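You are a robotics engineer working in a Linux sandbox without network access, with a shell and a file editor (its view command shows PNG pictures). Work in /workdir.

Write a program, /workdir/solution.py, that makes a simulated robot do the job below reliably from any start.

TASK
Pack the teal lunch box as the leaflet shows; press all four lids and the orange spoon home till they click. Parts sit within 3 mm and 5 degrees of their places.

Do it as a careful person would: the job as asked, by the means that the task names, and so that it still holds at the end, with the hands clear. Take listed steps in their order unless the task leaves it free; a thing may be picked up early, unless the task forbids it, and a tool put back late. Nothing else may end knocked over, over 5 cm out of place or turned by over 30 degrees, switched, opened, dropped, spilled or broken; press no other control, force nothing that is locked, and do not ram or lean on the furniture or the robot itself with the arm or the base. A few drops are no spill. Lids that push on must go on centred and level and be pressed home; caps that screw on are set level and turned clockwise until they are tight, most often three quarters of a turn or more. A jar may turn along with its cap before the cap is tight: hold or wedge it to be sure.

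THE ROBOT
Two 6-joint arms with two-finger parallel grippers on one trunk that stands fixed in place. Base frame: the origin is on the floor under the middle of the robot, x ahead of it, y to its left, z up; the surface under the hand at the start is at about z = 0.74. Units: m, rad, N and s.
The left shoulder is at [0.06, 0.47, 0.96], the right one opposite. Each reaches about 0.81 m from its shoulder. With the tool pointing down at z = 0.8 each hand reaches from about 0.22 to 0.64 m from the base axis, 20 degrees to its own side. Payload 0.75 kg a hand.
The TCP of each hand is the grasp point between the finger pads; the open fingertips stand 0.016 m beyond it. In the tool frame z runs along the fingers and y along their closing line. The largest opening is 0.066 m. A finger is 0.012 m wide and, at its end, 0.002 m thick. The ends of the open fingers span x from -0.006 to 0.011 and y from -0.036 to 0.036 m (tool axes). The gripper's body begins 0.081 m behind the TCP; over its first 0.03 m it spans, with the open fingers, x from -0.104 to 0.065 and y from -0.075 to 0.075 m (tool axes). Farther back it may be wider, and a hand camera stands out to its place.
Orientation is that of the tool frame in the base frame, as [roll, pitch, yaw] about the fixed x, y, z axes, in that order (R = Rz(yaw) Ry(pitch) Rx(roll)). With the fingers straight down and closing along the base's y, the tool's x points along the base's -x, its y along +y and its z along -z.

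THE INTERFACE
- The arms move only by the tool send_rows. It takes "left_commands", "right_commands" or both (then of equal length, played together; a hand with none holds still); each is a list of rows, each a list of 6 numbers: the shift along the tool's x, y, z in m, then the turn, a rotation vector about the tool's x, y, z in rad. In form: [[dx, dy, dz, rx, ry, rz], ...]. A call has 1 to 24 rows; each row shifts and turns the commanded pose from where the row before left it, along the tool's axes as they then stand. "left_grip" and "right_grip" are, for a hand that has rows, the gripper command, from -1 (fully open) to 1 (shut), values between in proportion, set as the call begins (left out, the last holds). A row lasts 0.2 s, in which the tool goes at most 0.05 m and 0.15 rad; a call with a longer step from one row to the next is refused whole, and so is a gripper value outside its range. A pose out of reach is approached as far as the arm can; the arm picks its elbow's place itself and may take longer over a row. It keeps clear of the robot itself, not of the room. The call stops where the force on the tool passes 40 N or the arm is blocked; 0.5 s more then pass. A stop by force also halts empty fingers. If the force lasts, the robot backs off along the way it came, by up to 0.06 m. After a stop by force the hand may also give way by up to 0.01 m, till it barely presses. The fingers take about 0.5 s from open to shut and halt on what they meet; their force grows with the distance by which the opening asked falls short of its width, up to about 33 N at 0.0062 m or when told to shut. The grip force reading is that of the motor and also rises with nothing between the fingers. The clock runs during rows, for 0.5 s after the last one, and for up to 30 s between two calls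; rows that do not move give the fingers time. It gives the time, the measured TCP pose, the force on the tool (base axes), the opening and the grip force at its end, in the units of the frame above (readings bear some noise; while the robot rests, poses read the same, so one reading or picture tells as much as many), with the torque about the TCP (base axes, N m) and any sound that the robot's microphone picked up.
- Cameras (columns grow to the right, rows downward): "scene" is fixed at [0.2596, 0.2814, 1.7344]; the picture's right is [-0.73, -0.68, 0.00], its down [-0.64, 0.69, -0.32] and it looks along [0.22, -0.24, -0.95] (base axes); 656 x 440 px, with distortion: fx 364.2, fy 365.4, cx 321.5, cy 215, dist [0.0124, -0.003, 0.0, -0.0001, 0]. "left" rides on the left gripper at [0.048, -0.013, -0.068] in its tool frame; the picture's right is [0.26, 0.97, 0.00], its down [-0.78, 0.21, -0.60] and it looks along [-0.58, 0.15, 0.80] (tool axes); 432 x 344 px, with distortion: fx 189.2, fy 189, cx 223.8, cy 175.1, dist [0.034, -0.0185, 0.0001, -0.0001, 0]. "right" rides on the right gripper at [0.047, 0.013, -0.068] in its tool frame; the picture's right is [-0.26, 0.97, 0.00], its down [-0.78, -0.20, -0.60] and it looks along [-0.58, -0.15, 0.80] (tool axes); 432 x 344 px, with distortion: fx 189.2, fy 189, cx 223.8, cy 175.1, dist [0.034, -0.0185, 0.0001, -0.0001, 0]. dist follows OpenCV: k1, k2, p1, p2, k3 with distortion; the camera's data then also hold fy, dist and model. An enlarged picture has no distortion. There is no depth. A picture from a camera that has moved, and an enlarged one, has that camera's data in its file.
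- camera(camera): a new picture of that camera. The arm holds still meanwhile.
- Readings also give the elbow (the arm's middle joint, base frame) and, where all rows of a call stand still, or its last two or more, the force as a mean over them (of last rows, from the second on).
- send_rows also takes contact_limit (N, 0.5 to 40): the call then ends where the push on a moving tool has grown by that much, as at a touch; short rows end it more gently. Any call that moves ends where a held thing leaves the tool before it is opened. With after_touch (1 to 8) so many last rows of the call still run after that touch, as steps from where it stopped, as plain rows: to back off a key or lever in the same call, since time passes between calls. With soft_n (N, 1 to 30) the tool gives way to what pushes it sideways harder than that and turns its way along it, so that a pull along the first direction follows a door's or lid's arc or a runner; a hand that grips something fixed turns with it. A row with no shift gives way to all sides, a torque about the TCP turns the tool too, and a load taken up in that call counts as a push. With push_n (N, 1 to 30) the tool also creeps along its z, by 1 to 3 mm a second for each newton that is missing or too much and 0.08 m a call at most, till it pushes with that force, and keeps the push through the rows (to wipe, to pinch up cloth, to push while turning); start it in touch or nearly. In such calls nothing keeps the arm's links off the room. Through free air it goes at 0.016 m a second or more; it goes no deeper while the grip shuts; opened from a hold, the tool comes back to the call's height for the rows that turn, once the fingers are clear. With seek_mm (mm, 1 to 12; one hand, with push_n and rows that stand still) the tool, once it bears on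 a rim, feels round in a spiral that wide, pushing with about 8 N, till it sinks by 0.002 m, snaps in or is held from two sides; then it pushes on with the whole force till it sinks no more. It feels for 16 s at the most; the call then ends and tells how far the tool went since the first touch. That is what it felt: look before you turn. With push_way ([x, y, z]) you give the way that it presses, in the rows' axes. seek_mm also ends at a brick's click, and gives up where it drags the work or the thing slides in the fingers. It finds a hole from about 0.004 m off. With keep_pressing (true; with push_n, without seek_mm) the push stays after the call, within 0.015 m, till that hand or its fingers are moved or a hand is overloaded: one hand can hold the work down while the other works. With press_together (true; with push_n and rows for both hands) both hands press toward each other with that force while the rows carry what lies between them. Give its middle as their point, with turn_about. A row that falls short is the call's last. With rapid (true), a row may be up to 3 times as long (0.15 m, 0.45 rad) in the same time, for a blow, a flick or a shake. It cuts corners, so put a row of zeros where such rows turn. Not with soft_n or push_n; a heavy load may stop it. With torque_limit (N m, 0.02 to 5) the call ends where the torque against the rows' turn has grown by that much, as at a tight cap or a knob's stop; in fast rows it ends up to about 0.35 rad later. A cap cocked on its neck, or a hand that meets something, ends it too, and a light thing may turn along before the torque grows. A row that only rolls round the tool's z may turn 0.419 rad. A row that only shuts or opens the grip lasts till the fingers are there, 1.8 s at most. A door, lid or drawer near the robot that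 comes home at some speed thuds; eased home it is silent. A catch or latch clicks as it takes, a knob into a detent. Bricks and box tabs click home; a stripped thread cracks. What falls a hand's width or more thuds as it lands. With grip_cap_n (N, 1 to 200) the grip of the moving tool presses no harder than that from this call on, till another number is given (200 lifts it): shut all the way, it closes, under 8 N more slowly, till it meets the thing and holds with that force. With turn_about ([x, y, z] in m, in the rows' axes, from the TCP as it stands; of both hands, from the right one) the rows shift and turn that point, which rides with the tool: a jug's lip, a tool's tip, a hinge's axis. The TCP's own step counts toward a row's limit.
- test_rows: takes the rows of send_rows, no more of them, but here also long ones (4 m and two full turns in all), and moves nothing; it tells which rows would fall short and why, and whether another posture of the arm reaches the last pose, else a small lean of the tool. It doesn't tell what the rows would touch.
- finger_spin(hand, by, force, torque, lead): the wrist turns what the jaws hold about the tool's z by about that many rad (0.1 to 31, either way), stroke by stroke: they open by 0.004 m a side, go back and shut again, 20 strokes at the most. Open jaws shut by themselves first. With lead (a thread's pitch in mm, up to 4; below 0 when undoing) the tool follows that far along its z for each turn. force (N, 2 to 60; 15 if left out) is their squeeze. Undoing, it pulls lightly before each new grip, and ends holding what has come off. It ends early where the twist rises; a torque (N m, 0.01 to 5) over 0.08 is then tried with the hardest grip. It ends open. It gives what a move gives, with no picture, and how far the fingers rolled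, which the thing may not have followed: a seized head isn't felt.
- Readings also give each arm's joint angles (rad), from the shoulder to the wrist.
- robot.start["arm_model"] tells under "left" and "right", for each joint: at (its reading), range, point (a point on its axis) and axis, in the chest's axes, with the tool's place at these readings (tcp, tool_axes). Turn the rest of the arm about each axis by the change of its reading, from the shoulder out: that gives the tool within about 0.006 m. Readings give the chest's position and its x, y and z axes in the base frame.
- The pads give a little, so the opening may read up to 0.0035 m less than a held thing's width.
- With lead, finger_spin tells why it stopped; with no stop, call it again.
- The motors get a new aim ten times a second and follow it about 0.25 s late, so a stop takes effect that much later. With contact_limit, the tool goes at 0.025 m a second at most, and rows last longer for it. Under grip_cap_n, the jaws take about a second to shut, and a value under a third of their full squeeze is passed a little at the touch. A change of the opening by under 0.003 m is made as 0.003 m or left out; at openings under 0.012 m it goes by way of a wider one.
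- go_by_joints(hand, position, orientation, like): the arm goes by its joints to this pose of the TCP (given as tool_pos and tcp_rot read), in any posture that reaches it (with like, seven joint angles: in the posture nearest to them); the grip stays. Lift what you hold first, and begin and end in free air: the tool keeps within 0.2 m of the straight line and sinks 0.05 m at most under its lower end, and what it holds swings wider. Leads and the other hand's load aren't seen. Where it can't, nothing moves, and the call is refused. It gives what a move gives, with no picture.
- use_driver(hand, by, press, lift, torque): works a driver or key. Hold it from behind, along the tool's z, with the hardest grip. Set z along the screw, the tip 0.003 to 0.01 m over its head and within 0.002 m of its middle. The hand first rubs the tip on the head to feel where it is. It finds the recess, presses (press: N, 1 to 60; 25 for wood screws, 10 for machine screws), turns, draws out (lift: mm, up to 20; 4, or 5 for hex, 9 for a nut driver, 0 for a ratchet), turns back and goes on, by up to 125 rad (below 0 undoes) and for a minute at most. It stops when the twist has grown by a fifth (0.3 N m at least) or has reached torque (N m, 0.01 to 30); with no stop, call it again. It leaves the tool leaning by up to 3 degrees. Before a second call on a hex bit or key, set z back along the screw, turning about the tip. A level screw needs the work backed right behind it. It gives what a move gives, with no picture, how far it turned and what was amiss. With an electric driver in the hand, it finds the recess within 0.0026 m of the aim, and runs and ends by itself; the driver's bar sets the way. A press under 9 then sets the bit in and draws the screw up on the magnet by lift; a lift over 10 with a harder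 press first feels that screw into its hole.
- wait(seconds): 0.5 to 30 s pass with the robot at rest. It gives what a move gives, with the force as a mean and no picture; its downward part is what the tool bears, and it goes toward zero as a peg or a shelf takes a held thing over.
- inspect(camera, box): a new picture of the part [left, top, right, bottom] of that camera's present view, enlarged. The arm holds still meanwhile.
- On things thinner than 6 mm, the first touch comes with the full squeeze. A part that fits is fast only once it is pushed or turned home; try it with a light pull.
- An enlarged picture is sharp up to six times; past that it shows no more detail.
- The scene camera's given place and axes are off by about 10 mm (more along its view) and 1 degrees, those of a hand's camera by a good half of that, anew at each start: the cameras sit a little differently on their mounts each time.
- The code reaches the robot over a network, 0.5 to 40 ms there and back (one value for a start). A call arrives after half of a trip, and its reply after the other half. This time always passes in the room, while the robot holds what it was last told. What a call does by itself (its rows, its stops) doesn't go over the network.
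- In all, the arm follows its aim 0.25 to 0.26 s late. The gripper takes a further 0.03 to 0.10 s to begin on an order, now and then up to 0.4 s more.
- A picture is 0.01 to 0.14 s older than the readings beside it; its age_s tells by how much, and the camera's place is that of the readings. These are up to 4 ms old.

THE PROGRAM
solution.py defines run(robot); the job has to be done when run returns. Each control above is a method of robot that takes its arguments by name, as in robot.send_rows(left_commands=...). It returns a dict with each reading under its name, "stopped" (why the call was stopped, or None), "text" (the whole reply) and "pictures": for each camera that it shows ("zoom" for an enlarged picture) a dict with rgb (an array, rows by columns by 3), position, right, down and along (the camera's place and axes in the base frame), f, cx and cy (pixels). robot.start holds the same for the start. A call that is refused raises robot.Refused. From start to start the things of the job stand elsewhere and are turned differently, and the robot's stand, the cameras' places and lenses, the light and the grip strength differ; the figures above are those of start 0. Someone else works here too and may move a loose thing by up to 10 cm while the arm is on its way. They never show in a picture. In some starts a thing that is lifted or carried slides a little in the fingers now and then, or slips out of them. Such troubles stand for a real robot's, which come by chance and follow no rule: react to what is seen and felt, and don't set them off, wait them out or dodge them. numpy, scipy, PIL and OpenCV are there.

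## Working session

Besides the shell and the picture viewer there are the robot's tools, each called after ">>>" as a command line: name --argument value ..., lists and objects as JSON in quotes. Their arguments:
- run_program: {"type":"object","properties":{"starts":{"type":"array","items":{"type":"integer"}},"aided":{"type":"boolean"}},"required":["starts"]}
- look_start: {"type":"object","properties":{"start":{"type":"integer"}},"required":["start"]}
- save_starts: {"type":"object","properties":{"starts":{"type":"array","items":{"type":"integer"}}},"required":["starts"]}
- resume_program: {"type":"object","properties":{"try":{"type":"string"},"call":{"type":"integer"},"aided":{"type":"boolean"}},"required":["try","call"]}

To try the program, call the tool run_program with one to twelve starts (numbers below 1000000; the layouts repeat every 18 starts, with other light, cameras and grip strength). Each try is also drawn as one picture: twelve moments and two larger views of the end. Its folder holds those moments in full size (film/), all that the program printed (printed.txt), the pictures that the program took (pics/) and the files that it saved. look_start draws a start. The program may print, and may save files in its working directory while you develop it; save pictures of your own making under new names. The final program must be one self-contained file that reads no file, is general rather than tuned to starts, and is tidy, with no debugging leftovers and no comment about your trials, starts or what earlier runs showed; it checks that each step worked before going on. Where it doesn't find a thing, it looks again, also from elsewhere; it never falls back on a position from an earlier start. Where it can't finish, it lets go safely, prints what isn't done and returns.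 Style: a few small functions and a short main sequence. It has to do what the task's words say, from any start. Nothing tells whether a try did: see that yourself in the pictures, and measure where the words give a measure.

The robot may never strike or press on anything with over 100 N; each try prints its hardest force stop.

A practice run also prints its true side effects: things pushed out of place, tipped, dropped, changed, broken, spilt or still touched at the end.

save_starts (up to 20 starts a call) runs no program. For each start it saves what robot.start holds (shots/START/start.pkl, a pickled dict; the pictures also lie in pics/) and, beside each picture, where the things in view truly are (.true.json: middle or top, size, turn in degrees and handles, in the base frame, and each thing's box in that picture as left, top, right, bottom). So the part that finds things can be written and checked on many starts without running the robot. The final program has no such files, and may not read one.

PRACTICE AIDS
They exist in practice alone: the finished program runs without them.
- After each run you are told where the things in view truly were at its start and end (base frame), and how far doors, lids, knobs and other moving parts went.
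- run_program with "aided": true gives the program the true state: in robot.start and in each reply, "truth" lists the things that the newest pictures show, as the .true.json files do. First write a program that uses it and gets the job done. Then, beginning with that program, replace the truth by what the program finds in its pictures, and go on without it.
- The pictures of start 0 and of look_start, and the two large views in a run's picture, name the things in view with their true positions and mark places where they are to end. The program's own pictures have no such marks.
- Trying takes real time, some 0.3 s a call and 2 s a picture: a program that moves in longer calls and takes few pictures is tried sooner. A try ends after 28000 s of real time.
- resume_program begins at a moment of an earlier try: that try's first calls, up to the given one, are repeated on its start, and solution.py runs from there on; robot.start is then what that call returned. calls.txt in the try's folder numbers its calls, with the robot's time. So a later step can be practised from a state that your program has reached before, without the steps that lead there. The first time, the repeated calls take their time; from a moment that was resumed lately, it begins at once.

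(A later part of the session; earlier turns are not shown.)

```bash
cd /workdir && cat src/40_arm.py src/50_bench.py
```

```text
# ---------------------------------------------------------------- arms and hands

FAST, GENTLE, SLOW = 0.2, 0.06, 0.025  # m/s
TIP = np.array([3.8, 0, 16]) * MM  # the point between the fingertips
WIDE_OPEN = 65.9 * MM
ARM_JOINTS = np.array([1, 1, 1, 0, 0, 0])
WRIST_BAND = 0.009  # the wrist moves in jerks of about this size
UNFIT = 40  # a plan that costs this much can't be carried out


class Link:
    """The robot's controls, with a count of the clicks that it has heard."""

    def __init__(self, robot):
        self.robot, self.start, self.clicks = robot, robot.start, 0

    def call(self, control, **arguments):
        try:
            reply = getattr(self.robot, control)(**arguments)
        except self.robot.Refused as refusal:
            raise Trouble(f"the robot refused: {refusal}") from refusal
        self.clicks += any(sound in str(reply.get("heard")) for sound in ("snap", "click"))
        return reply


class Arm:
    """Kinematics of one arm, and moves that allow for the sag and the friction of its joints. Poses are as read."""

    STIFFNESS = np.array([43, 230, 180, 12, 60, 10])
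    SAG = np.array([0, 46, 19, 100, 90, 0]) * 1e-3  # how far the weight turns each joint, for each metre of its lever
    FRICTION = np.array([4.7, 0, 9.5, 5, 4.5, 5]) * 1e-3  # how far each joint trails its aim; the shoulder by a share of its sag
    TRIM = np.array([14, 22, 36, 16, 16, 16]) * 1e-3  # how much may be learnt on top of these

    def __init__(self, robot, side):
        self.robot, self.side, self.sign = robot, side, 1 if side == "right" else -1
        model = robot.start["arm_model"][side]
        shoulder, elbow, wrist = np.array(model["point"])[[1, 3, 5]]
        self.shoulder = shoulder + robot.start["chest position"]
        self.upper, self.fore, self.length = norm(elbow - shoulder), norm(wrist - elbow), norm(model["tcp"] - wrist)
        self.bend = np.arctan2(norm((elbow - shoulder)[:2]), (elbow - shoulder)[2]) - model["at"][1]
        self.limits = np.delete(model["range"], 2, axis=0).T
        self.trim = np.zeros((2, 6))
        self.note(robot.start)
        self.command = self.read

    def note(self, reply):
        """Takes the joint angles from both kinds of reading."""
        joints = np.delete(reply[self.side + "_joint angles"], 2)
        tool = pose(reply[self.side + "_tool_pos"], Rotation.from_euler("xyz", reply[self.side + "_tcp_rot"]).as_matrix())
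        weights = np.repeat([3, 0.6], 3)
        slopes = self.jacobian(joints) * weights[:, None]
        self.q = joints + np.linalg.solve(slopes.T @ slopes + np.eye(6), slopes.T @ (weights * offset(self.forward(joints), tool)))
        self.read, self.width = self.forward(self.q), reply[self.side + "_grip_width"]

    def forward(self, q):
        base = about_z(self.sign * q[0])
        upper, fore = base @ about_y(q[1] + self.bend), base @ about_y(q[1] + q[2])
        tool = fore @ about_z(self.sign * q[3]) @ about_y(q[4]) @ about_z(self.sign * q[5])
        return pose(self.shoulder + self.upper * upper[:, 2] + self.fore * fore[:, 2] + self.length * tool[:, 2], tool)

    def jacobian(self, q, spot=(0, 0, 0)):
        """How a spot on the tool shifts and turns with each joint."""
        here, *near = (self.forward(q + step) @ pose(spot) for step in 1e-5 * np.eye(7, 6, -1))
        return np.array([offset(here, there) for there in near]).T / 1e-5

    def solve(self, tool):
        """Joint angles for a tool pose, with the arm stretched toward it if it is too far."""
        to_wrist = tool[:3, 3] - self.length * tool[:3, 2] - self.shoulder
        heading, distance = np.arctan2(to_wrist[1], to_wrist[0]), norm(to_wrist)
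        slope = np.arctan2(norm(to_wrist[:2]), to_wrist[2])
        upper, fore = (np.arccos(min((a * a + distance ** 2 - b * b) / (2 * a * distance), 1))
                       for a, b in ((self.upper, self.fore), (self.fore, self.upper)))
        m = (about_z(heading) @ about_y(slope + fore)).T @ tool[:3, :3]
        return np.array([self.sign * heading, slope - upper - self.bend, upper + fore + self.bend,
                         self.sign * np.arctan2(m[1, 2], m[0, 2]), np.arccos(min(m[2, 2], 1)),
                         self.sign * np.arctan2(m[2, 1], -m[2, 0])])

    def slack(self, q):
        """How far the joints stay from their ends, from a stretched arm and from a straight wrist."""
        return min((q - self.limits[0]).min(), (self.limits[1] - q).min(), (q[2] - self.bend - 0.12) / 2, q[4] - 0.15)

    def nearest(self, tool, bend=-np.inf):
        """Joint angles for a tool pose, which is drawn in as far as it is out of reach and raised till the wrist has a bend."""
        inward = pose(0.002 * (self.shoulder - tool[:3, 3]) * (1, 1, 0))
        for _ in range(150):
            q = self.solve(tool)
            too_far = q[1] > self.limits[1, 1] - 0.015 or q[2] < self.bend + 0.14
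            if not too_far and q[4] * np.cos(q[3]) > bend:
                break
            tool = inward @ tool if too_far else raised(tool, 2 * MM)
        return q

    def way(self, start, goal, speed):
        """Joint angles, row by row, for a straight way on which the tool turns about the vertical as its wrist allows."""
        shift, change = goal[:3, 3] - start[:3, 3], goal[:3, :3] @ start[:3, :3].T
        short, bend = yaw_of(change), min(0.35, *(q[4] * np.cos(q[3]) for q in map(self.nearest, (start, goal)))) - 0.03
        tilt, ways = Rotation.from_matrix(about_z(-short) @ change).as_rotvec(), []
        for spin in (short, short - np.copysign(2 * np.pi, short))[:1 + (abs(short) > 0.05)]:
            count = int(max(norm(shift), 0.3 * (abs(spin) + norm(tilt))) / (0.2 * speed)) + 1
            steps = np.r_[0.5, np.ones(count - 1), 0.5] if speed > SLOW else np.ones(count)
            ways.append([self.nearest(pose(start[:3, 3] + s * shift, about_z(s * spin) @ turn(s * tilt) @ start[:3, :3]), bend)
                         for s in np.cumsum(steps) / count])
        return min(ways, key=lambda way: np.abs(np.diff([self.solve(start)] + way, axis=0)).sum())

    def send(self, aims, **options):
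        """Commands these joint angles, row by row."""
        rows = []
        for aim in aims:
            step = offset(self.command, self.forward(np.clip(aim, self.limits[0] + 0.004, self.limits[1] - 0.004)))
            parts = int(max(norm(step[:3]) / 0.049, norm(step[3:]) / 0.148)) + 1
            for _ in range(parts):
                rows.append((step.reshape(2, 3) @ self.command[:3, :3] / parts).ravel().tolist())
                self.command = moved(self.command, step / parts)
        for first in range(0, len(rows), 24):
            reply = self.robot.call("send_rows", **{self.side + "_commands": rows[first:first + 24]}, **options)
            self.note(reply)
            if reply["stopped"] or "out of reach" in reply["text"]:
                self.restart()
                raise Trouble(f"the {self.side} arm fell short: {reply['stopped'] or 'out of reach'}")

    def restart(self):
        """Commands a known pose that keeps the tool where it is, with the arm in its usual posture: the sum of many rows drifts."""
        q, self.command = self.solve(self.read), self.read
        aim = self.forward(np.clip(q + self.leads(q).mean(0), self.limits[0] + 0.01, self.limits[1] - 0.01))
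        goal = {"position": aim[:3, 3].tolist(), "orientation": Rotation.from_matrix(aim[:3, :3]).as_euler("xyz").tolist()}
        with suppress(Trouble):
            self.note(self.robot.call("go_by_joints", hand=self.side, like=np.insert(q, 2, 0).tolist(), **goal))
            self.command = aim

    def leads(self, q):
        """By how much its aim has to lead each joint against weight and friction: as it falls, and as it rises."""
        sag = self.SAG * self.jacobian(q, (-0.01, 0, -0.1))[2]
        return sag + np.outer((-1, 1), self.FRICTION + (0, 0.6 * abs(sag[1]), 0, 0, 0, 0)) + self.trim

    def aims(self, way):
        """For each step of a way, aims that lead the joints by what they need to turn in that sense; and the last senses.

        Where the shoulder or the elbow turns back in a slow move, its friction is first taken up gently.
        """
        steps, aim, last, sense = [], self.solve(self.command), self.q, np.zeros(6)
        for q in way:
            step = (q - last) * (np.abs(q - last) > 0.001)
            sense = np.where(step != 0, np.sign(step), sense)
            lead = np.choose(sense > 0, self.leads(q))
            slack = np.where(sense != 0, last + lead - aim, 0)
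            gently = np.abs(slack[1:3]).max() > 0.014 and np.abs(step[:3]).max() < 0.025
            steps.append([aim + share * slack for share in (0.4, 0.75, 1) if gently] + [np.where(sense != 0, q + lead, aim)])
            aim, last = steps[-1][-1], last + step
        return steps, sense

    def steady(self, way, spot, wrist, band):
        """The way of a spot on the tool, with a wrist that keeps its angles while they are within band of the right ones."""
        slopes, steadied = self.jacobian(way[-1], spot)[:3, :3], []
        for q in way:
            wrist = np.clip(wrist, q[3:] - band, q[3:] + band)
            arm, place = q[:3], apply(self.forward(q), spot)
            for _ in range(3):
                arm = arm + np.linalg.solve(slopes, place - apply(self.forward(np.r_[arm, wrist]), spot))
                arm[2] = max(arm[2], self.bend + 0.1)
            steadied.append(np.r_[arm, wrist])
        return np.array(steadied)

    def swoop(self, top, goal, spot, wrist):
        """Comes down from top to goal with the wrist at these angles, and learns the other joints' leads from how it ends."""
        descent = [self.nearest(top)] + self.way(top, goal, SLOW)
        for _ in range(3):
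            wrong = np.abs(wrist - self.q[3:]) > WRIST_BAND
            if wrong.any() or norm((apply(self.read, spot) - apply(top, spot))[:2]) > 4 * MM:
                way = self.way(self.read, top, GENTLE)
                way.append(self.steady(descent[:1], spot, np.where(wrong, wrist, self.q[3:]), np.inf)[0])
                self.follow(np.vstack([self.steady(way[:-1], spot, self.q[3:], 0.06), way[-1]]), learn=np.r_[0, 0, 0, wrong])
        ascent, descent = (self.steady(way, spot, self.q[3:], np.inf) for way in (self.way(self.read, top, GENTLE), descent))
        way = np.vstack([ascent, descent[[0, 0, 0]], descent])
        if abs(descent[-1, 0] - self.q[0]) < 0.0006:
            way[:, 0] = self.q[0]
        else:
            way[len(ascent):, 0] = descent[-1, 0]
            way[len(ascent):len(ascent) + 3, 0] -= (0.014, 0.014, 0.007)
        self.follow(way, learn=ARM_JOINTS)

    def follow(self, way, learn=0):
        """Goes along a way. The joints to learn adapt their leads to how they end."""
        steps, sense = self.aims(way)
        self.send(sum(steps, []) + steps[-1][-1:])
        change = 0.7 * learn * np.clip(way[-1] - self.q, -self.TRIM / 2, self.TRIM / 2) * np.array([sense < 0, sense > 0])
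        change[:, 1:3] = change[:, 1:3].sum(0)  # the arm's weight shifts both leads of the shoulder and the elbow alike
        self.trim = np.clip(self.trim + change, -self.TRIM, self.TRIM)

    def relax(self):
        """Takes all strain off the tool where it stands."""
        self.send(np.linspace(self.solve(self.command), self.q + self.leads(self.q).mean(0), 4)[1:])

    def press(self, force, spot):
        """Presses down with a spot on the tool, harder and harder, till something clicks or gives way."""
        lag = -self.jacobian(self.q, spot)[2] / self.STIFFNESS
        start, clicks, height = self.q + self.leads(self.q).mean(0), self.robot.clicks, apply(self.read, spot)[2]
        try:
            for newtons in np.arange(4, force + 1, 4):
                self.send([start + (newtons - 2) * lag, start + newtons * lag])
                if self.robot.clicks > clicks or apply(self.read, spot)[2] < height - 18 * MM:
                    break
        except Trouble:
            pass  # the robot's own limit on force has ended the push
        self.relax()


class Eye:
    """A camera on a tool, whose pose in the map is in some doubt, from 0 to 1."""

    def mount(self, robot, side, tool):
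        self.robot, self.side, self.lens, self.load = robot, side, robot.start["pictures"][side], None
        axes = Rotation.from_matrix(np.transpose([self.lens[key] for key in ("right", "down", "along")])).as_matrix()
        place = pose(self.lens["position"], axes)
        self.tool = tool or Frame(place)
        self.camera = Frame(inv(self.tool.pose) @ place, self.tool)

    def picture(self, points=None):
        """A picture of the whole view, or of the part of it that shows these points."""
        whole = Picture(self.lens, self.camera)
        size, middle = whole.size, whole.size / 2
        if points is not None:
            pixels = np.clip(whole.project(points)[0], 0, size)
            size = size * np.clip(((np.ptp(pixels, axis=0) + 10 + 24 * self.doubt) / size).max(), 0.25, 1)
            middle = np.clip((pixels.min(0) + pixels.max(0)) / 2, size / 2, whole.size - size / 2)
        box = np.round(np.r_[middle - size / 2, middle + size / 2]).astype(int).tolist()
        return Picture(self.robot.call("inspect", camera=self.side, box=box)["pictures"]["zoom"], self.camera)


class Overhead(Eye):
    """The fixed camera above the table."""

    def __init__(self, robot):
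        self.mount(robot, "scene", None)
        self.doubt, self.fingers = 1, []

    def spread(self):
        return spread(4, 4, 12, 0.25, 0.25, 0.8) * (0.2 + self.doubt)

    def trust(self, doubt):
        self.doubt = doubt


class Hand(Arm, Eye):
    """An arm with its gripper and camera. Poses are those of the map: the bias is what the readings lack."""

    OPENINGS = (0, 4, 15.8, 33.1, 50, 65.9), (1, 0.9, 0.5, 0, -0.5, -1)
    CAMERA_SIDES = np.array([(60, 25, -90), (60, -25, -90)]) * MM
    PLATFORM_EDGE = np.array([0.177, 0, 0.855])  # the camera stays ahead of it or above it

    def __init__(self, robot, side):
        self.memories, self.tool = [(np.eye(4), np.zeros(6), 1.0)], Frame(np.eye(4))  # readings with their bias and its doubt
        self.fingers, self.palm = [Body("finger", finger_shape(way)) for way in (1, -1)], Body("palm", palm_shape())
        self.parts = self.fingers + [self.palm]
        self.edges = [np.vstack([piece.edges(spacing) for piece in part.pieces])
                      for part, spacing in zip(self.parts, (4 * MM, 4 * MM, 12 * MM))]
        for part in self.parts:
            part.parent = self.tool
        self.forearm = Body("forearm", forearm_shape())
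        super().__init__(robot, side)
        self.mount(robot, side, self.tool)

    def note(self, reply):
        super().note(reply)
        self.bias, self.doubt = self.recall(self.read)
        self.tool.local = moved(self.read, self.bias)
        for finger, way in zip(self.fingers, (1, -1)):
            finger.local = pose((0, way * self.width / 2, 0))
        axes = about_z(self.sign * self.q[0]) @ about_y(self.q[1] + self.q[2] + np.pi)
< truncated lines 271-341 >
...p.array_split(way, (len(way) + 1) // 2)]
        still = np.abs(stages[-1][-1] - self.q)[3:].max() < 3.5 * WRIST_BAND
        way = self.steady(np.vstack(stages), spot, self.q[3:], np.inf if still else 1.5 * WRIST_BAND)
        way[:, 0] = np.where(np.maximum.accumulate(np.abs(way[:, 0] - self.q[0])) < 0.002, self.q[0], way[:, 0])
        steps, slopes, trim = self.aims(way)[0], self.jacobian(way[-1], spot)[:3, :3], np.zeros(3)
        for stage in stages:
            self.send([aim + np.r_[np.linalg.solve(slopes, trim), 0, 0, 0] for _ in stage for aim in steps.pop(0)])
            miss = apply(self.forward(stage[-1]), spot) - apply(self.read, spot)
            if miss[2] < -5 * MM:
                return False
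            trim = np.clip(trim + 0.6 * miss, -3 * MM, 3 * MM)
        return True

    def wriggle(self, spot, goal, sway):
        """Takes a spot on the tool a short way down, while the arm's turn and the wrist's bend sway it to and fro."""
        way = self.steady(np.linspace(self.q, self.nearest(self.reading(goal)), 21)[1:], spot, self.q[3:], np.inf)
        swing = np.linalg.solve(self.jacobian(self.q, spot)[:2, [0, 4]], sway[:2])
        way[:, [0, 4]] += np.outer(np.sin(np.arange(1, 21) * np.pi / 4), swing)
        self.follow(way)

    def shift(self, goal, spot):
        """Takes a spot on the tool a short way, with a still wrist."""
        self.follow(self.steady(self.route([goal], SLOW)[0], spot, self.q[3:], np.inf))

    def holds(self, width):
        return max(width - 5 * MM, 0.9 * MM) < self.width < width + 4 * MM

    def grip(self, width, squeeze=200):
        order = float(np.interp(width / MM, *self.OPENINGS))
        self.send([self.solve(self.command)] * (3 if squeeze > 8 else 9), grip_cap_n=squeeze, **{self.side + "_grip": order})

    def view(self, spot, distance, elevation, aside=0):
        """The tool pose from which the camera sees spot clear of the fingers, drawn toward the shoulder if need be."""
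        x, y, _ = spot - self.shoulder
        eye = spot - distance * about_z(np.arctan2(y, x) + aside * DEG) @ about_y(elevation * DEG)[:, 0]
        for _ in range(30):
            x, y, z = spot - eye
            rotation = about_z(np.arctan2(y, x)) @ about_y(np.pi / 2 + np.arctan2(-z, np.hypot(x, y)) + 17 * DEG)
            tool = pose(eye - rotation @ self.camera.local[:3, 3], rotation)
            if self.slack(self.solve(self.reading(tool))) > 0.15:
                break
            eye = eye + 0.04 * (self.shoulder + (0.2, 0, 0.15) - eye)
        return tool

    def find_mount(self):
        """Finds from the empty fingers how the camera sits on the gripper. Tells whether they showed well enough."""
        picture = self.picture()
        guess, lines = Guess({self.camera: spread(5, 5, 5, 0.4, 0.4, 0.4)}), trace(picture, self.fingers, self.parts, spacing=2)
        shifts, _ = best_shifts([(picture, lines, 1)], grid([15 * MM] * 3, 1.2 * MM), 3)
        self.camera.local = pose(-shifts[0] @ self.tool.pose[:3, :3]) @ self.camera.local
        found = min(match.share for match in fit([picture], self.fingers, self.parts, guess).values()) > 0.55
        if not found:
            guess.undo()
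        return found


# ---------------------------------------------------------------- the map

PACKED, STANDING = spread(1, 1, 0, 0, 0, 0.5), spread(2.5, 2.5, 0, 0, 0, 1)
ASTRAY, ROUGH = spread(4, 4, 0, 0, 0, 3), spread(8, 8, 0, 0, 0, 5)
FIXED = np.zeros(6)
HELD, RELEASED = spread(1.5, 0.7, 1.5, 1, 2, 1), spread(2, 2, 2, 2, 2, 3)


class Relief:
    """How high the bodies, each widened by margin, stand around a spot."""

    CELL, SIZE = 0.5 * MM, 1500

    def __init__(self, bodies, middle, margin):
        self.corner, self.heights = middle[:2] - self.CELL * self.SIZE / 2, np.full((self.SIZE, self.SIZE), TABLE, np.float32)
        slices = []
        for points in (apply(body.pose, piece.points) for body in bodies for piece in body.pieces if piece.planes is not None):
            slices += [points[points[:, 2] > level - 0.6 * MM] for level in np.unique(points[:, 2].round(3))]
        for points in sorted(slices, key=lambda points: points[:, 2].min()):
            hull = cv2.convexHull(self.cells(points))
            cv2.fillConvexPoly(self.heights, hull, float(points[:, 2].min()))
            cv2.polylines(self.heights, [hull], True, float(points[:, 2].min()), max(1, round(2 * margin / self.CELL)))

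    def cells(self, points):
        return np.round((points[..., :2] - self.corner) / self.CELL).astype(np.int32)

    def at(self, points):
        cells = self.cells(points).clip(0, self.SIZE - 1)
        return self.heights[cells[..., 1], cells[..., 0]]

    def depth(self, poses, points):
        """For each pose, how far it would have to rise for all its points to be free."""
        world = apply_each(poses, points)
        return (self.at(world) - world[..., 2]).max(-1)


class Bench:
    """The two hands, and the map of the things that they have found."""

    def __init__(self, robot):
        self.robot = Link(robot)
        self.hands = self.left, self.right = Hand(self.robot, "left"), Hand(self.robot, "right")
        self.overhead = Overhead(self.robot)
        self.kit, self.trays = [], []
        self.box, self.lid = self.add("teal lunch box", box_shape(), ends=2), self.add("lunch box lid", box_lid_shape(), ends=2)
        self.box.local = flat(0.45, 0.03, TABLE)  # where the search for it begins

    def add(self, *details, **more):
        self.kit.append(Body(*details, **more))
        return self.kit[-1]

    def other(self, hand):
        return self.left if hand is self.right else self.right

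    def things(self):
        return [thing for thing in self.kit if all(frame.found for frame in thing.chain())]

    def family(self, thing):
        """A thing and all that it carries."""
        return [other for other in self.kit if thing in other.chain()]

    def standing(self, but=None):
        """The things that no hand holds, without one of them and what it carries."""
        return [thing for thing in self.things() if not {but, self.left.tool, self.right.tool} & set(thing.chain())]

    def scene(self):
        return self.things() + [part for hand in self.hands for part in hand.parts + [hand.forearm]]

    def align(self, eye, pictures, marks):
        """Shifts a tool's pose to where its picture of the marks, and the others' pictures of its load, roughly fit."""
        own = pictures[eye]
        sights = [(own, trace(own, marks, self.scene()), -1)]
        others = [picture for picture in pictures.values() if eye.load and picture is not own]
        sights += [(other, trace(other, [eye.load], self.scene()), 1) for other in others]
        depths = [own.project(apply(line.body.pose, line.points))[1] for _, lines, _ in sights for line in lines]
        if depths:
            depth, (shift, tilt) = np.median(np.concatenate(depths)), 2.4 * eye.spread()[[0, 3]]
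            across, step = np.hypot(shift, tilt * depth), 3 * depth / own.f
            shifts = grid((across, across, shift), (step, step, 0.02 * depth)) @ eye.camera.pose[:3, :3].T
            eye.tool.local = pose(best_shifts(sights, shifts, 3, across / 2.4)[0][0]) @ eye.tool.local

    def nudged(self, thing, picture, place):
        """A place for a standing thing, shifted by up to a finger's width to where the thing roughly fits a picture."""
        before, thing.local = thing.local, place
        lines = trace(picture, self.family(thing), self.scene())
        if lines:
            step = max(1.5 * picture.project(thing.pose[:3, 3])[1] / picture.f, 0.8 * MM)
            shift = best_shifts([(picture, lines, 1)], grid((12 * MM, 12 * MM, 0), step), 2.5, 7 * MM)[0][0]
            place = place @ inv(thing.pose) @ pose(shift) @ thing.pose
        thing.local = before
        return place

    def adjust(self, pictures, focus=None, loose=(), fixed=()):
        """Fits the map and the cameras to pictures, given by eye. The loose things come with the doubt in their poses."""
        things, eyes = self.things(), sorted((eye for eye in pictures if eye not in fixed), key=lambda eye: bool(eye.load))
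        marks = [thing for thing in self.standing() if not focus or focus.chain()[-1] in thing.chain()]
        loose = {**{eye.load: HELD for eye in eyes if eye.load}, **({focus: ASTRAY + focus.askew} if focus else {}), **dict(loose)}
        guess = Guess({**{thing: PACKED if thing.parent else STANDING for thing in things}, **loose,
                       **{thing: FIXED for thing in things if thing in fixed}, **{eye.tool: eye.spread() for eye in eyes}})
        bodies, results = things + [finger for eye in eyes if eye.load for finger in eye.fingers], []
        for twist in (0, 1.3, -1.3):
            guess.undo()
            for eye in eyes:
                eye.tool.local = moved(eye.tool.local, twist * eye.spread() * np.r_[0, 0, 0, eye.tool.pose[:3, 2]])
                self.align(eye, pictures, marks)
                if focus and focus not in fixed and eye is eyes[0] and twist >= 0:
                    focus.local = self.nudged(focus, pictures[eye], focus.local)
            matches = fit(pictures.values(), bodies, self.scene(), guess, ((24, 3), (10, 2), (5, 1), (2, 0)))
            whole = total(matches, {*marks, *loose})
            results.append((total(matches, things).merit - 1.5 * surprise(guess.offsets()), whole, matches, guess.present()))
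            if whole.share > 0.8:
                break
        _, whole, matches, poses = max(results, key=lambda result: result[0])
        if whole.all_hits < 12 or whole.share < 0.38:
            guess.undo()
            return {thing: Match() for thing in things}
        guess.restore(poses)
        for thing, before in zip(things, guess.poses):
            match = total(matches, self.family(thing))
            if match.share < (0.25 if thing in loose else 0.6 + 3 / (match.count + 1)):
                thing.local = before
        for eye in eyes:
            eye.trust(np.clip(2.4 - 3.3 * whole.share, 0, 0.6))
        return matches

    def vacant(self, thing, spots):
        """Those of the spots where nothing else stands, nor a twin close by, at the height of what is there."""
        others = self.standing(but=thing)
        spots = np.c_[spots[:, :2], Relief(others, spots.mean(0), 5 * MM).at(spots)]
        for twin in [other for other in others if other.name == thing.name]:
            spots = spots[norm(spots - twin.pose[:3, 3], axis=1) > 25 * MM]
        return spots[spots[:, 2] < TABLE + 6 * MM]

    def candidates(self, thing, picture, middle, reach):
        """The few poses, upright and within reach of middle, in which a thing's outline lies best on a picture."""
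        step = max(2.5 * MM, 2.2 * picture.project(middle)[1] / picture.f)
        spots = self.vacant(thing, middle[:2] + grid((reach, reach), step))
        spots, family = spots[picture.contains(picture.project(spots)[0])], self.family(thing)
        trials, chosen, before = [], [], thing.local
        for yaw in np.arange(0, thing.period / thing.ends, 1.5 * step / thing.radius) if len(spots) else ():
            thing.local = flat(*middle, yaw)
            lines = trace(picture, [body for body in family if body is thing or body.radius > 0.1], family, spacing=3, crop=False)
            shifts, scores = best_shifts([(picture, lines, 1)], spots - middle, 2.5)
            trials += [(score, flat(*(middle + shift), yaw)) for shift, score in zip(shifts[:60], scores)]
        for score, thing.local in sorted(trials, key=lambda trial: -trial[0])[:600]:
            if score > 0.2 and len(chosen) < 12 and all(norm((thing.local - other)[:3, 3]) > 12 * MM for _, other in chosen):
                chosen.append((score + 0.15 * tint(picture, thing), thing.local))
        thing.local, chosen = before, sorted(chosen, key=lambda trial: -trial[0])[:4]
        return [place @ at(yaw=180 * end) for _, place in chosen for end in range(thing.ends)]

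    def choose(self, thing, pictures, places, doubt=ROUGH, least=0.55, lead=0):
        """Puts a thing into the map at that one of the places where it fits pictures best; the first has a lead.

        Gives the number of that place, from 1, or 0 if the thing has less than the least share of hits there.
        """
        results, family, before = [], self.family(thing), (thing.local, thing.found)
        thing.found = True
        for number, thing.local in enumerate(places, 1):
            guess = Guess({thing: doubt, **{eye.tool: eye.spread() for eye in pictures}})
            match = total(fit(pictures.values(), family, self.scene(), guess), family)
            colour = np.mean([tint(picture, thing) for picture in pictures.values()])
            results.append((match.merit + 6 * colour + lead * (number == 1), match.share + 0.1 * colour, number, guess.present()))
            guess.undo()
        _, thing.clarity, number, poses = max(results, key=lambda result: result[0], default=(0, 0, 0, ()))
        if thing.clarity < least:
            thing.local, thing.found = before
            return 0
        guess.restore(poses)
        return number

    def tell_apart(self, pair, picture):
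        """Lets two things that look alike trade places in the map, if a picture fits better that way."""
        before, places, merits = Guess(dict.fromkeys(pair, FIXED)), [thing.pose for thing in pair], []
        for order in (places, places[::-1]):
            for thing, place in zip(pair, order):
                thing.local = self.nudged(thing, picture, thing.local @ inv(thing.pose) @ place)
            merits.append(total(fit([picture], pair, self.scene(), Guess(dict.fromkeys(pair, ASTRAY))), pair).merit)
        if merits[1] < merits[0] + 4:
            before.undo()

    def has_slid(self, hand, pictures):
        """Tells whether a load has slid or swung between the fingers, and if so follows it in the map."""
        thing, before, axes, trials = hand.load, hand.load.local, hand.tool.pose[:3, :3], []
        shifts = grid((21 * MM, 0, 21 * MM), 1.5 * MM) @ axes.T
        for swing in range(-24, 25, 6):
            thing.local = about(TIP, about_y(swing * DEG)) @ before
            sights = [(picture, trace(picture, [thing], self.scene()), 1) for picture in pictures.values()]
            best, scores = best_shifts(sights, shifts, 2.5, 20 * MM)
            trials.append((scores[0] - abs(swing) / 400, pose(best[0] @ axes) @ thing.local))
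        thing.local, trials = before, sorted(trials, key=lambda trial: -trial[0])
        guess = Guess(dict.fromkeys([thing] + [eye.tool for eye in pictures], FIXED))
        slid = self.choose(thing, pictures, [before] + [place for _, place in trials[:3]], HELD, 0.4, lead=22) > 1
        if slid and norm(apply(thing.local, thing.points) - apply(before, thing.points), axis=1).max() > 3.5 * MM:
            return True
        guess.undo()
        return False
```

```bash
cd /workdir && sed -n 268,345p src/40_arm.py; cat src/60_plan.py
```

```text
        for finger, way in zip(self.fingers, (1, -1)):
            finger.local = pose((0, way * self.width / 2, 0))
        axes = about_z(self.sign * self.q[0]) @ about_y(self.q[1] + self.q[2] + np.pi)
        self.forearm.local = pose(apply(self.tool.pose, (0, 0, -self.length)), axes)

    def recall(self, tool):
        """The bias that was seen nearest to a tool pose, and the doubt in it."""
        readings, biases, doubts = map(np.array, zip(*self.memories))
        doubts += 4 * norm((readings - tool)[:, :3, 3], axis=1) + 0.5 * norm((readings - tool)[:, :3, :3], axis=(1, 2))
        return biases[doubts.argmin()], min(doubts.min(), 1)

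    def spread(self):
        """How far off the tool's pose may be."""
        return spread(8, 8, 8, 1.8, 1.8, 1.8) * (0.12 + self.doubt)

    def trust(self, doubt):
        """Takes the tool's fitted pose as true, with some doubt left. What was seen before counts for less."""
        self.bias, self.doubt = offset(self.read, self.tool.local), doubt
        self.memories = [(read, bias, max(old, 0.4, doubt) + 0.002) for read, bias, old in self.memories]
        self.memories.append((self.read, self.bias, doubt))

    def reading(self, tool):
        return moved(tool, -self.recall(moved(tool, -self.bias))[0])

    def hull(self, width=None):
        """Points all over the gripper and its load, in the tool's axes."""
        half = (0, (self.width if width is None else width) / 2, 0)
        parts = [self.edges[0] + half, self.edges[1] - half, self.edges[2]]
        if self.load and width is None:
            parts += [apply(self.load.local, piece.edges(4 * MM)) for piece in self.load.pieces if piece.planes is not None]
        return np.vstack(parts)

    def strain(self, tools, fine=True):
        """What it costs to take each of these tool poses: little, unless the arm is stretched, the wrist straight or wound up,
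        or the camera close to the robot's platform. For fine work, a stretched arm counts for more.
        """
        tools = pose(-self.bias[:3]) @ tools
        to_wrist = tools[..., :3, 3] - self.length * tools[..., :3, 2] - self.shoulder
        distance, span = norm(to_wrist[..., :2], axis=-1), norm(to_wrist, axis=-1)
        roll, lean = ((to_wrist[..., :2] * tools[..., :2, axis]).sum(-1) / distance for axis in (0, 2))
        roll /= norm(tools[..., :2, 0], axis=-1)
        fore = np.arccos(np.minimum((self.fore ** 2 + span ** 2 - self.upper ** 2) / (2 * self.fore * span), 1))
        bend = np.arctan2(-lean, -tools[..., 2, 2]) + np.pi - np.arctan2(distance, to_wrist[..., 2]) - fore
        room = (apply_each(tools, self.CAMERA_SIDES) - self.PLATFORM_EDGE)[..., ::2].max(-1).min(-1)
        excesses = (distance - 0.535) / 0.025, (distance - 0.566) / 0.006 * fine, (0.5 - bend) / 0.1, (0.025 - room) / 0.007
        unfit = (distance > 0.59) | (roll > 0.85) | (bend < 0.2) | (room < 0.004)
        return (np.maximum(excesses, 0) ** 2).sum(0) + 0.3 * (1 + roll) + UNFIT * unfit

    def route(self, goals, speed):
        stops = [self.read] + [self.reading(goal) for goal in goals]
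        return [self.way(start, goal, speed) for start, goal in zip(stops, stops[1:])]

    def go(self, *goals, speed=GENTLE):
        self.follow(sum(self.route(goals, speed), []))

    def approach(self, top, goal, onward, spot, play):
        """Comes down on goal the same slow way again and again, till a spot on the tool ends within play of its place.

        The wrist is already set for the onward pose, so that it need not move on the way there.
        """
        for _ in range(4):
            self.swoop(self.reading(top), self.reading(goal), spot, self.nearest(self.reading(onward))[3:])
            if self.miss(goal, spot) < play:
                break
        if self.miss(goal, spot) > 7 * MM:
            raise BadHold(f"the {self.side} hand does not get to where it should")

    def miss(self, goal, spot):
        """How far a spot on the tool lies from where it would with the tool at goal. Height counts for less."""
        return norm((apply(self.tool.pose, spot) - apply(goal, spot)) * (1, 1, 0.3))

    def lower(self, spot, *goals):
        """Brings a spot on the tool down through the goals in short stages. Tells whether nothing held it up."""
        stages = [stage for way in self.route(goals, SLOW) for stage in np.array_split(way, (len(way) + 1) // 2)]
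        still = np.abs(stages[-1][-1] - self.q)[3:].max() < 3.5 * WRIST_BAND
        way = self.steady(np.vstack(stages), spot, self.q[3:], np.inf if still else 1.5 * WRIST_BAND)
        way[:, 0] = np.where(np.maximum.accumulate(np.abs(way[:, 0] - self.q[0])) < 0.002, self.q[0], way[:, 0])
        steps, slopes, trim = self.aims(way)[0], self.jacobian(way[-1], spot)[:3, :3], np.zeros(3)


# ---------------------------------------------------------------- choosing grips, and a stand for the box

class Grips:
    """Ways to hold a thing: tool poses in its frame, by spot and lean and then by roll. Each spot is x, y, z, yaw and a cost.

    A thing ends square to the pads, whatever the roll with which it was taken.
    """

    def __init__(self, width, spots, leans=(0, -10, 12, 24, 35), rolls=((0, 0),)):
        tools, costs = [], []
        for (x, y, z, yaw, cost), lean, (roll, extra) in product(spots, leans, rolls):
            rotation = about_z(yaw * DEG) @ about_x(roll * DEG) @ about_y(np.pi - lean * DEG)
            tools.append(pose(np.array([x, y, z + 4.8 * np.sin(abs(lean) * DEG)]) * MM - rotation @ TIP, rotation))
            costs.append(cost + extra * np.cos(lean * DEG) + (lean / 28) ** 2 + 0.5 * (lean < 0))
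        self.tools, self.costs = np.reshape(tools, (-1, len(rolls), 4, 4)), np.reshape(costs, (-1, len(rolls)))
        self.held = self.tools[:, :1]
        self.width, self.wide, self.loose = width * MM, min(max(width + 11, 20) * MM, WIDE_OPEN), max(width + 3, 13) * MM


def around(tools, thing, place):
    """Those tool poses on a thing at this place, for each of its symmetries."""
    return place @ thing.symmetries @ tools[..., None, :, :]


@dataclass(eq=False)
class Job:
    """One part to pack. Its seat is a pose on its host; the gates are poses on the way in, from the seat."""
    thing: Body
    hand: Hand
    host: Body
    seat: np.ndarray
    grips: Grips
    gates: tuple
    play: float = 1.2 * MM  # how closely the first gate has to be met
    slack: float = 4.5 * MM  # how far beside its seat it may seem to be
    drop: float = 1 * MM  # from how high above its seat it may be let go
    sway: float = 0  # how far it is swayed on its way to the last gate but one, to find its slots
    squeeze: float = 200
    stroke: float = 0  # how far it has to be pressed till it clicks
    held_home: bool = False  # whether it is pressed home before it is let go
    soft: bool = False  # whether nothing guides it to its seat
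    covers: bool = False  # whether it hides its seat from the cameras
    rocks: bool = False  # whether it lies rolled aside where it leans on something
    origin: tuple = None  # what it was taken from, and its pose on that
    clicks: int = 0  # how many clicks had been heard when it was last brought to its seat
    error: float = 0  # how far beside its seat it was seen to lie
    leeway: float = 0  # what is added to the slack, after attempts that have failed
    done: bool = False

    @property
    def place(self):
        return self.host.pose @ self.seat

    def misfit(self):
        """How far the thing is from its place: sideways, upward and in its tilt."""
        thing, relative = self.thing, inv(self.place) @ self.thing.pose
        x, y, z = apply(relative, thing.middle) - thing.middle
        twist = abs(wrap(yaw_of(relative), thing.period)) * thing.radius * (thing.period > np.pi / 2)
        return np.hypot(np.hypot(x, y), 0.5 * twist), z, np.arccos(min(relative[2, 2], 1))

    def clicked(self):
        return self.stroke > 0 and self.hand.robot.clicks > self.clicks

    def seated(self, slack):
        aside, height, tilt = self.misfit()
        return aside < slack + self.leeway and height < self.stroke + (7 if self.soft else 3.5) * MM and tilt < 6 * DEG

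    def settle(self, height=0):
        """Sets the thing upright in the map, so high above its seat."""
        thing = self.thing
        thing.local = flat(*apply(thing.local, thing.middle)[:2], self.seat[2, 3] + height, yaw_of(thing.local))


def crowding(bodies, tools, hull, drop):
    """What it costs that the gripper comes close to bodies, and how far above these tool poses it has to stay."""
    middle = tools[..., :3, 3].reshape(-1, 3).mean(0)
    rise, near = (Relief(bodies, middle, margin).depth(tools, hull).clip(0) for margin in (0.7 * MM, 3.5 * MM))
    return 2 * (rise / drop) ** 2 + UNFIT * (rise > drop) + np.minimum((near - rise) / (8 * MM), 2), rise


def clearing(bench, thing):
    """A short shift that gives room to a thing that lies against something; none if it lies free."""
    shifts = np.array(sorted(grid((44 * MM, 44 * MM, 0), 4 * MM), key=norm))
    points = apply(raised(thing.pose, 1.5 * MM), thing.pieces[0].edges(8 * MM))
    reliefs = [Relief(bench.standing(but=thing), thing.pose[:3, 3], margin * MM) for margin in (2.5, 6, 8, 10)]
    room = sum((relief.at(points + shifts[:, None]) < points[:, 2]).all(1) for relief in reliefs)
    return shifts[0 if room[0] else room.argmax()]


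def pick_costs(bench, job):
    tools, packed = around(job.grips.tools, job.thing, job.thing.pose), bench.box in job.thing.chain()
    hull = job.hand.hull(job.grips.loose if packed else job.grips.wide)
    cost, rise = crowding(bench.standing(but=job.thing), tools, hull, job.drop if packed and not job.soft else 1.5 * MM)
    return cost + job.hand.strain(tools, fine=False) + job.grips.costs[..., None], rise


def place_costs(bench, job, tools, leeway=0):
    return crowding(bench.standing(but=job.thing), tools, job.hand.hull(job.grips.loose - leeway), job.drop + leeway)


def choose_grip(bench, job):
    """The grip that serves best both to take a thing and to put it in, and how it then holds the thing."""
    grips, (taking, rises) = job.grips, pick_costs(bench, job)
    tools = around(grips.held, job.thing, job.place)
    totals = taking + (place_costs(bench, job, tools)[0] + job.hand.strain(tools)).min(2, keepdims=True)
    best = grip, roll, symmetry = np.unravel_index(totals.argmin(), totals.shape)
    if totals[best] >= UNFIT:
        job.thing.found = False
        raise Trouble("no grip reaches both the thing and its place")
    job.thing.local = job.thing.local @ job.thing.symmetries[symmetry]
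    return raised(grips.tools[grip, roll], rises[best]), raised(grips.held[grip, 0], rises[best])


def choose_seat(bench, job):
    """Which way round a held thing goes in best, and how far above its seat the fingers have to let go."""
    tools, inward = around(inv(job.thing.local), job.thing, job.place), job.hand.shoulder - job.place[:3, 3]
    cost, rise = place_costs(bench, job, tools, (1 if job.soft else 3) * MM)
    cost = cost + job.hand.strain(pose(0.012 * inward) @ tools, fine=False)
    best = (cost - 0.3 * tools[:, :3, 0] @ job.hand.tool.pose[:3, 0]).argmin()
    if cost[best] >= UNFIT:
        raise BadHold("its place can't be reached as it is held")
    return job.thing.symmetries[best], rise[best]


def rehearse(bench, jobs):
    """Packs the box in thought. Gives for each job its tool poses in the box's frame, and their costs apart from the reach."""
    before, options = [(job.thing.local, job.thing.parent) for job in jobs], []
    for job in jobs:
        tools = around(job.grips.held, job.thing, job.place)
        costs = pick_costs(bench, job)[0].min((1, 2), keepdims=True) + place_costs(bench, job, tools)[0]
        options.append((inv(bench.box.pose) @ tools[costs < UNFIT], costs[costs < UNFIT]))
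        job.thing.local, job.thing.parent = job.seat, job.host
    for job, (local, parent) in zip(jobs, before):
        job.thing.local, job.thing.parent = local, parent
    return options


def free_stands(bench):
    """The poses to which the box can be slid in a straight way, its present one first."""
    box, relief = bench.box, Relief(bench.standing(but=bench.box), bench.box.pose[:3, 3], 5 * MM)
    steps = grid((0.22, 0.09, 90 * DEG), (0.012, 0.008, 6 * DEG))
    steps, rim = steps[steps[:, 0] < 0.03], Piece(block((-113, 113), (-78, 78), (2, 3))).edges(20 * MM)
    for share in (1, 0.8, 0.6, 0.4, 0.2):
        stands = np.tile(box.pose, (len(steps), 1, 1))
        stands[:, :2, 3] += share * steps[:, :2]
        stands[:, :3, :3] = Rotation.from_euler("z", share * steps[:, 2:]).as_matrix() @ box.pose[:3, :3]
        steps = steps[relief.depth(stands, rim * (0.93 + 0.07 * share, 0.93 + 0.07 * share, 1)) < 0]
    return np.array([moved(box.pose, np.array([x, y, 0, 0, 0, yaw])) for x, y, yaw in [(0, 0, 0), *steps]])


def choose_stand(bench, jobs):
    """A better stand for the box, with the hand and the grip to slide it there; None if it stands well enough."""
    box, stands = bench.box, free_stands(bench)
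    board, tray = (apply(tray.pose, tray.points)[:, 1] for tray in bench.trays)
    midway = (board.min() + tray.max()) / 2
    totals, urgent = np.zeros(len(stands)), list(takewhile(lambda job: job.hand is jobs[0].hand, jobs))
    for job, (tools, costs) in zip(jobs, rehearse(bench, jobs)):
        ways = [cost + job.hand.strain(stands @ tool) for tool, cost in zip(tools, costs)]
        best = np.min(ways + [np.full(len(stands), UNFIT)], axis=0)
        if job is jobs[0]:  # if no stand serves it, the box is brought to where it has room to turn
            totals += best + (best == UNFIT) * (2 * UNFIT + 0.3 * np.abs(stands[:, 1, 3] - midway) / MM)
        else:
            totals += np.minimum(best, 20) * (1 if job in urgent else 0.35)
    grips, slides = HANDLE_GRIPS if bench.lid.parent is box else WALL_GRIPS, []
    tools, others = grips.tools[:, 0], [thing for thing in bench.standing() if thing is not box]
    costs = grips.costs[:, 0] + crowding(others, box.pose @ tools, bench.left.hull(grips.wide), 2 * MM)[0]
    for hand in bench.hands:
        ways = costs + sum(hand.strain(place @ tools, fine=False) for place in (box.pose, stands[:, None]))
        effort = 2.5 + 0.5 * len(bench.family(box)) + ways.min(1) + np.abs([yaw_of(stand @ inv(box.pose)) for stand in stands])
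        best = (totals + effort + 9 * UNFIT * (effort >= UNFIT)).argmin()
        if effort[best] < UNFIT:
            slides.append((totals[best] + effort[best], (hand, tools[ways[best].argmin()], grips, stands[best])))
    return min([(totals[0], None)] + slides, key=lambda entry: entry[0])[1]


WALL_GRIPS = Grips(3, [(x, y, 48, yaw, 0) for x in (-75, -35, 35, 75) for y in (-77.5, 77.5) for yaw in (0, 180)]
                   + [(x, y, 48, yaw, 0) for x in (-112.5, 112.5) for y in (-40, 48) for yaw in (90, 270)])
HANDLE_GRIPS = Grips(16, [(0, 0, 64, yaw, 0) for yaw in (0, 180)])
```

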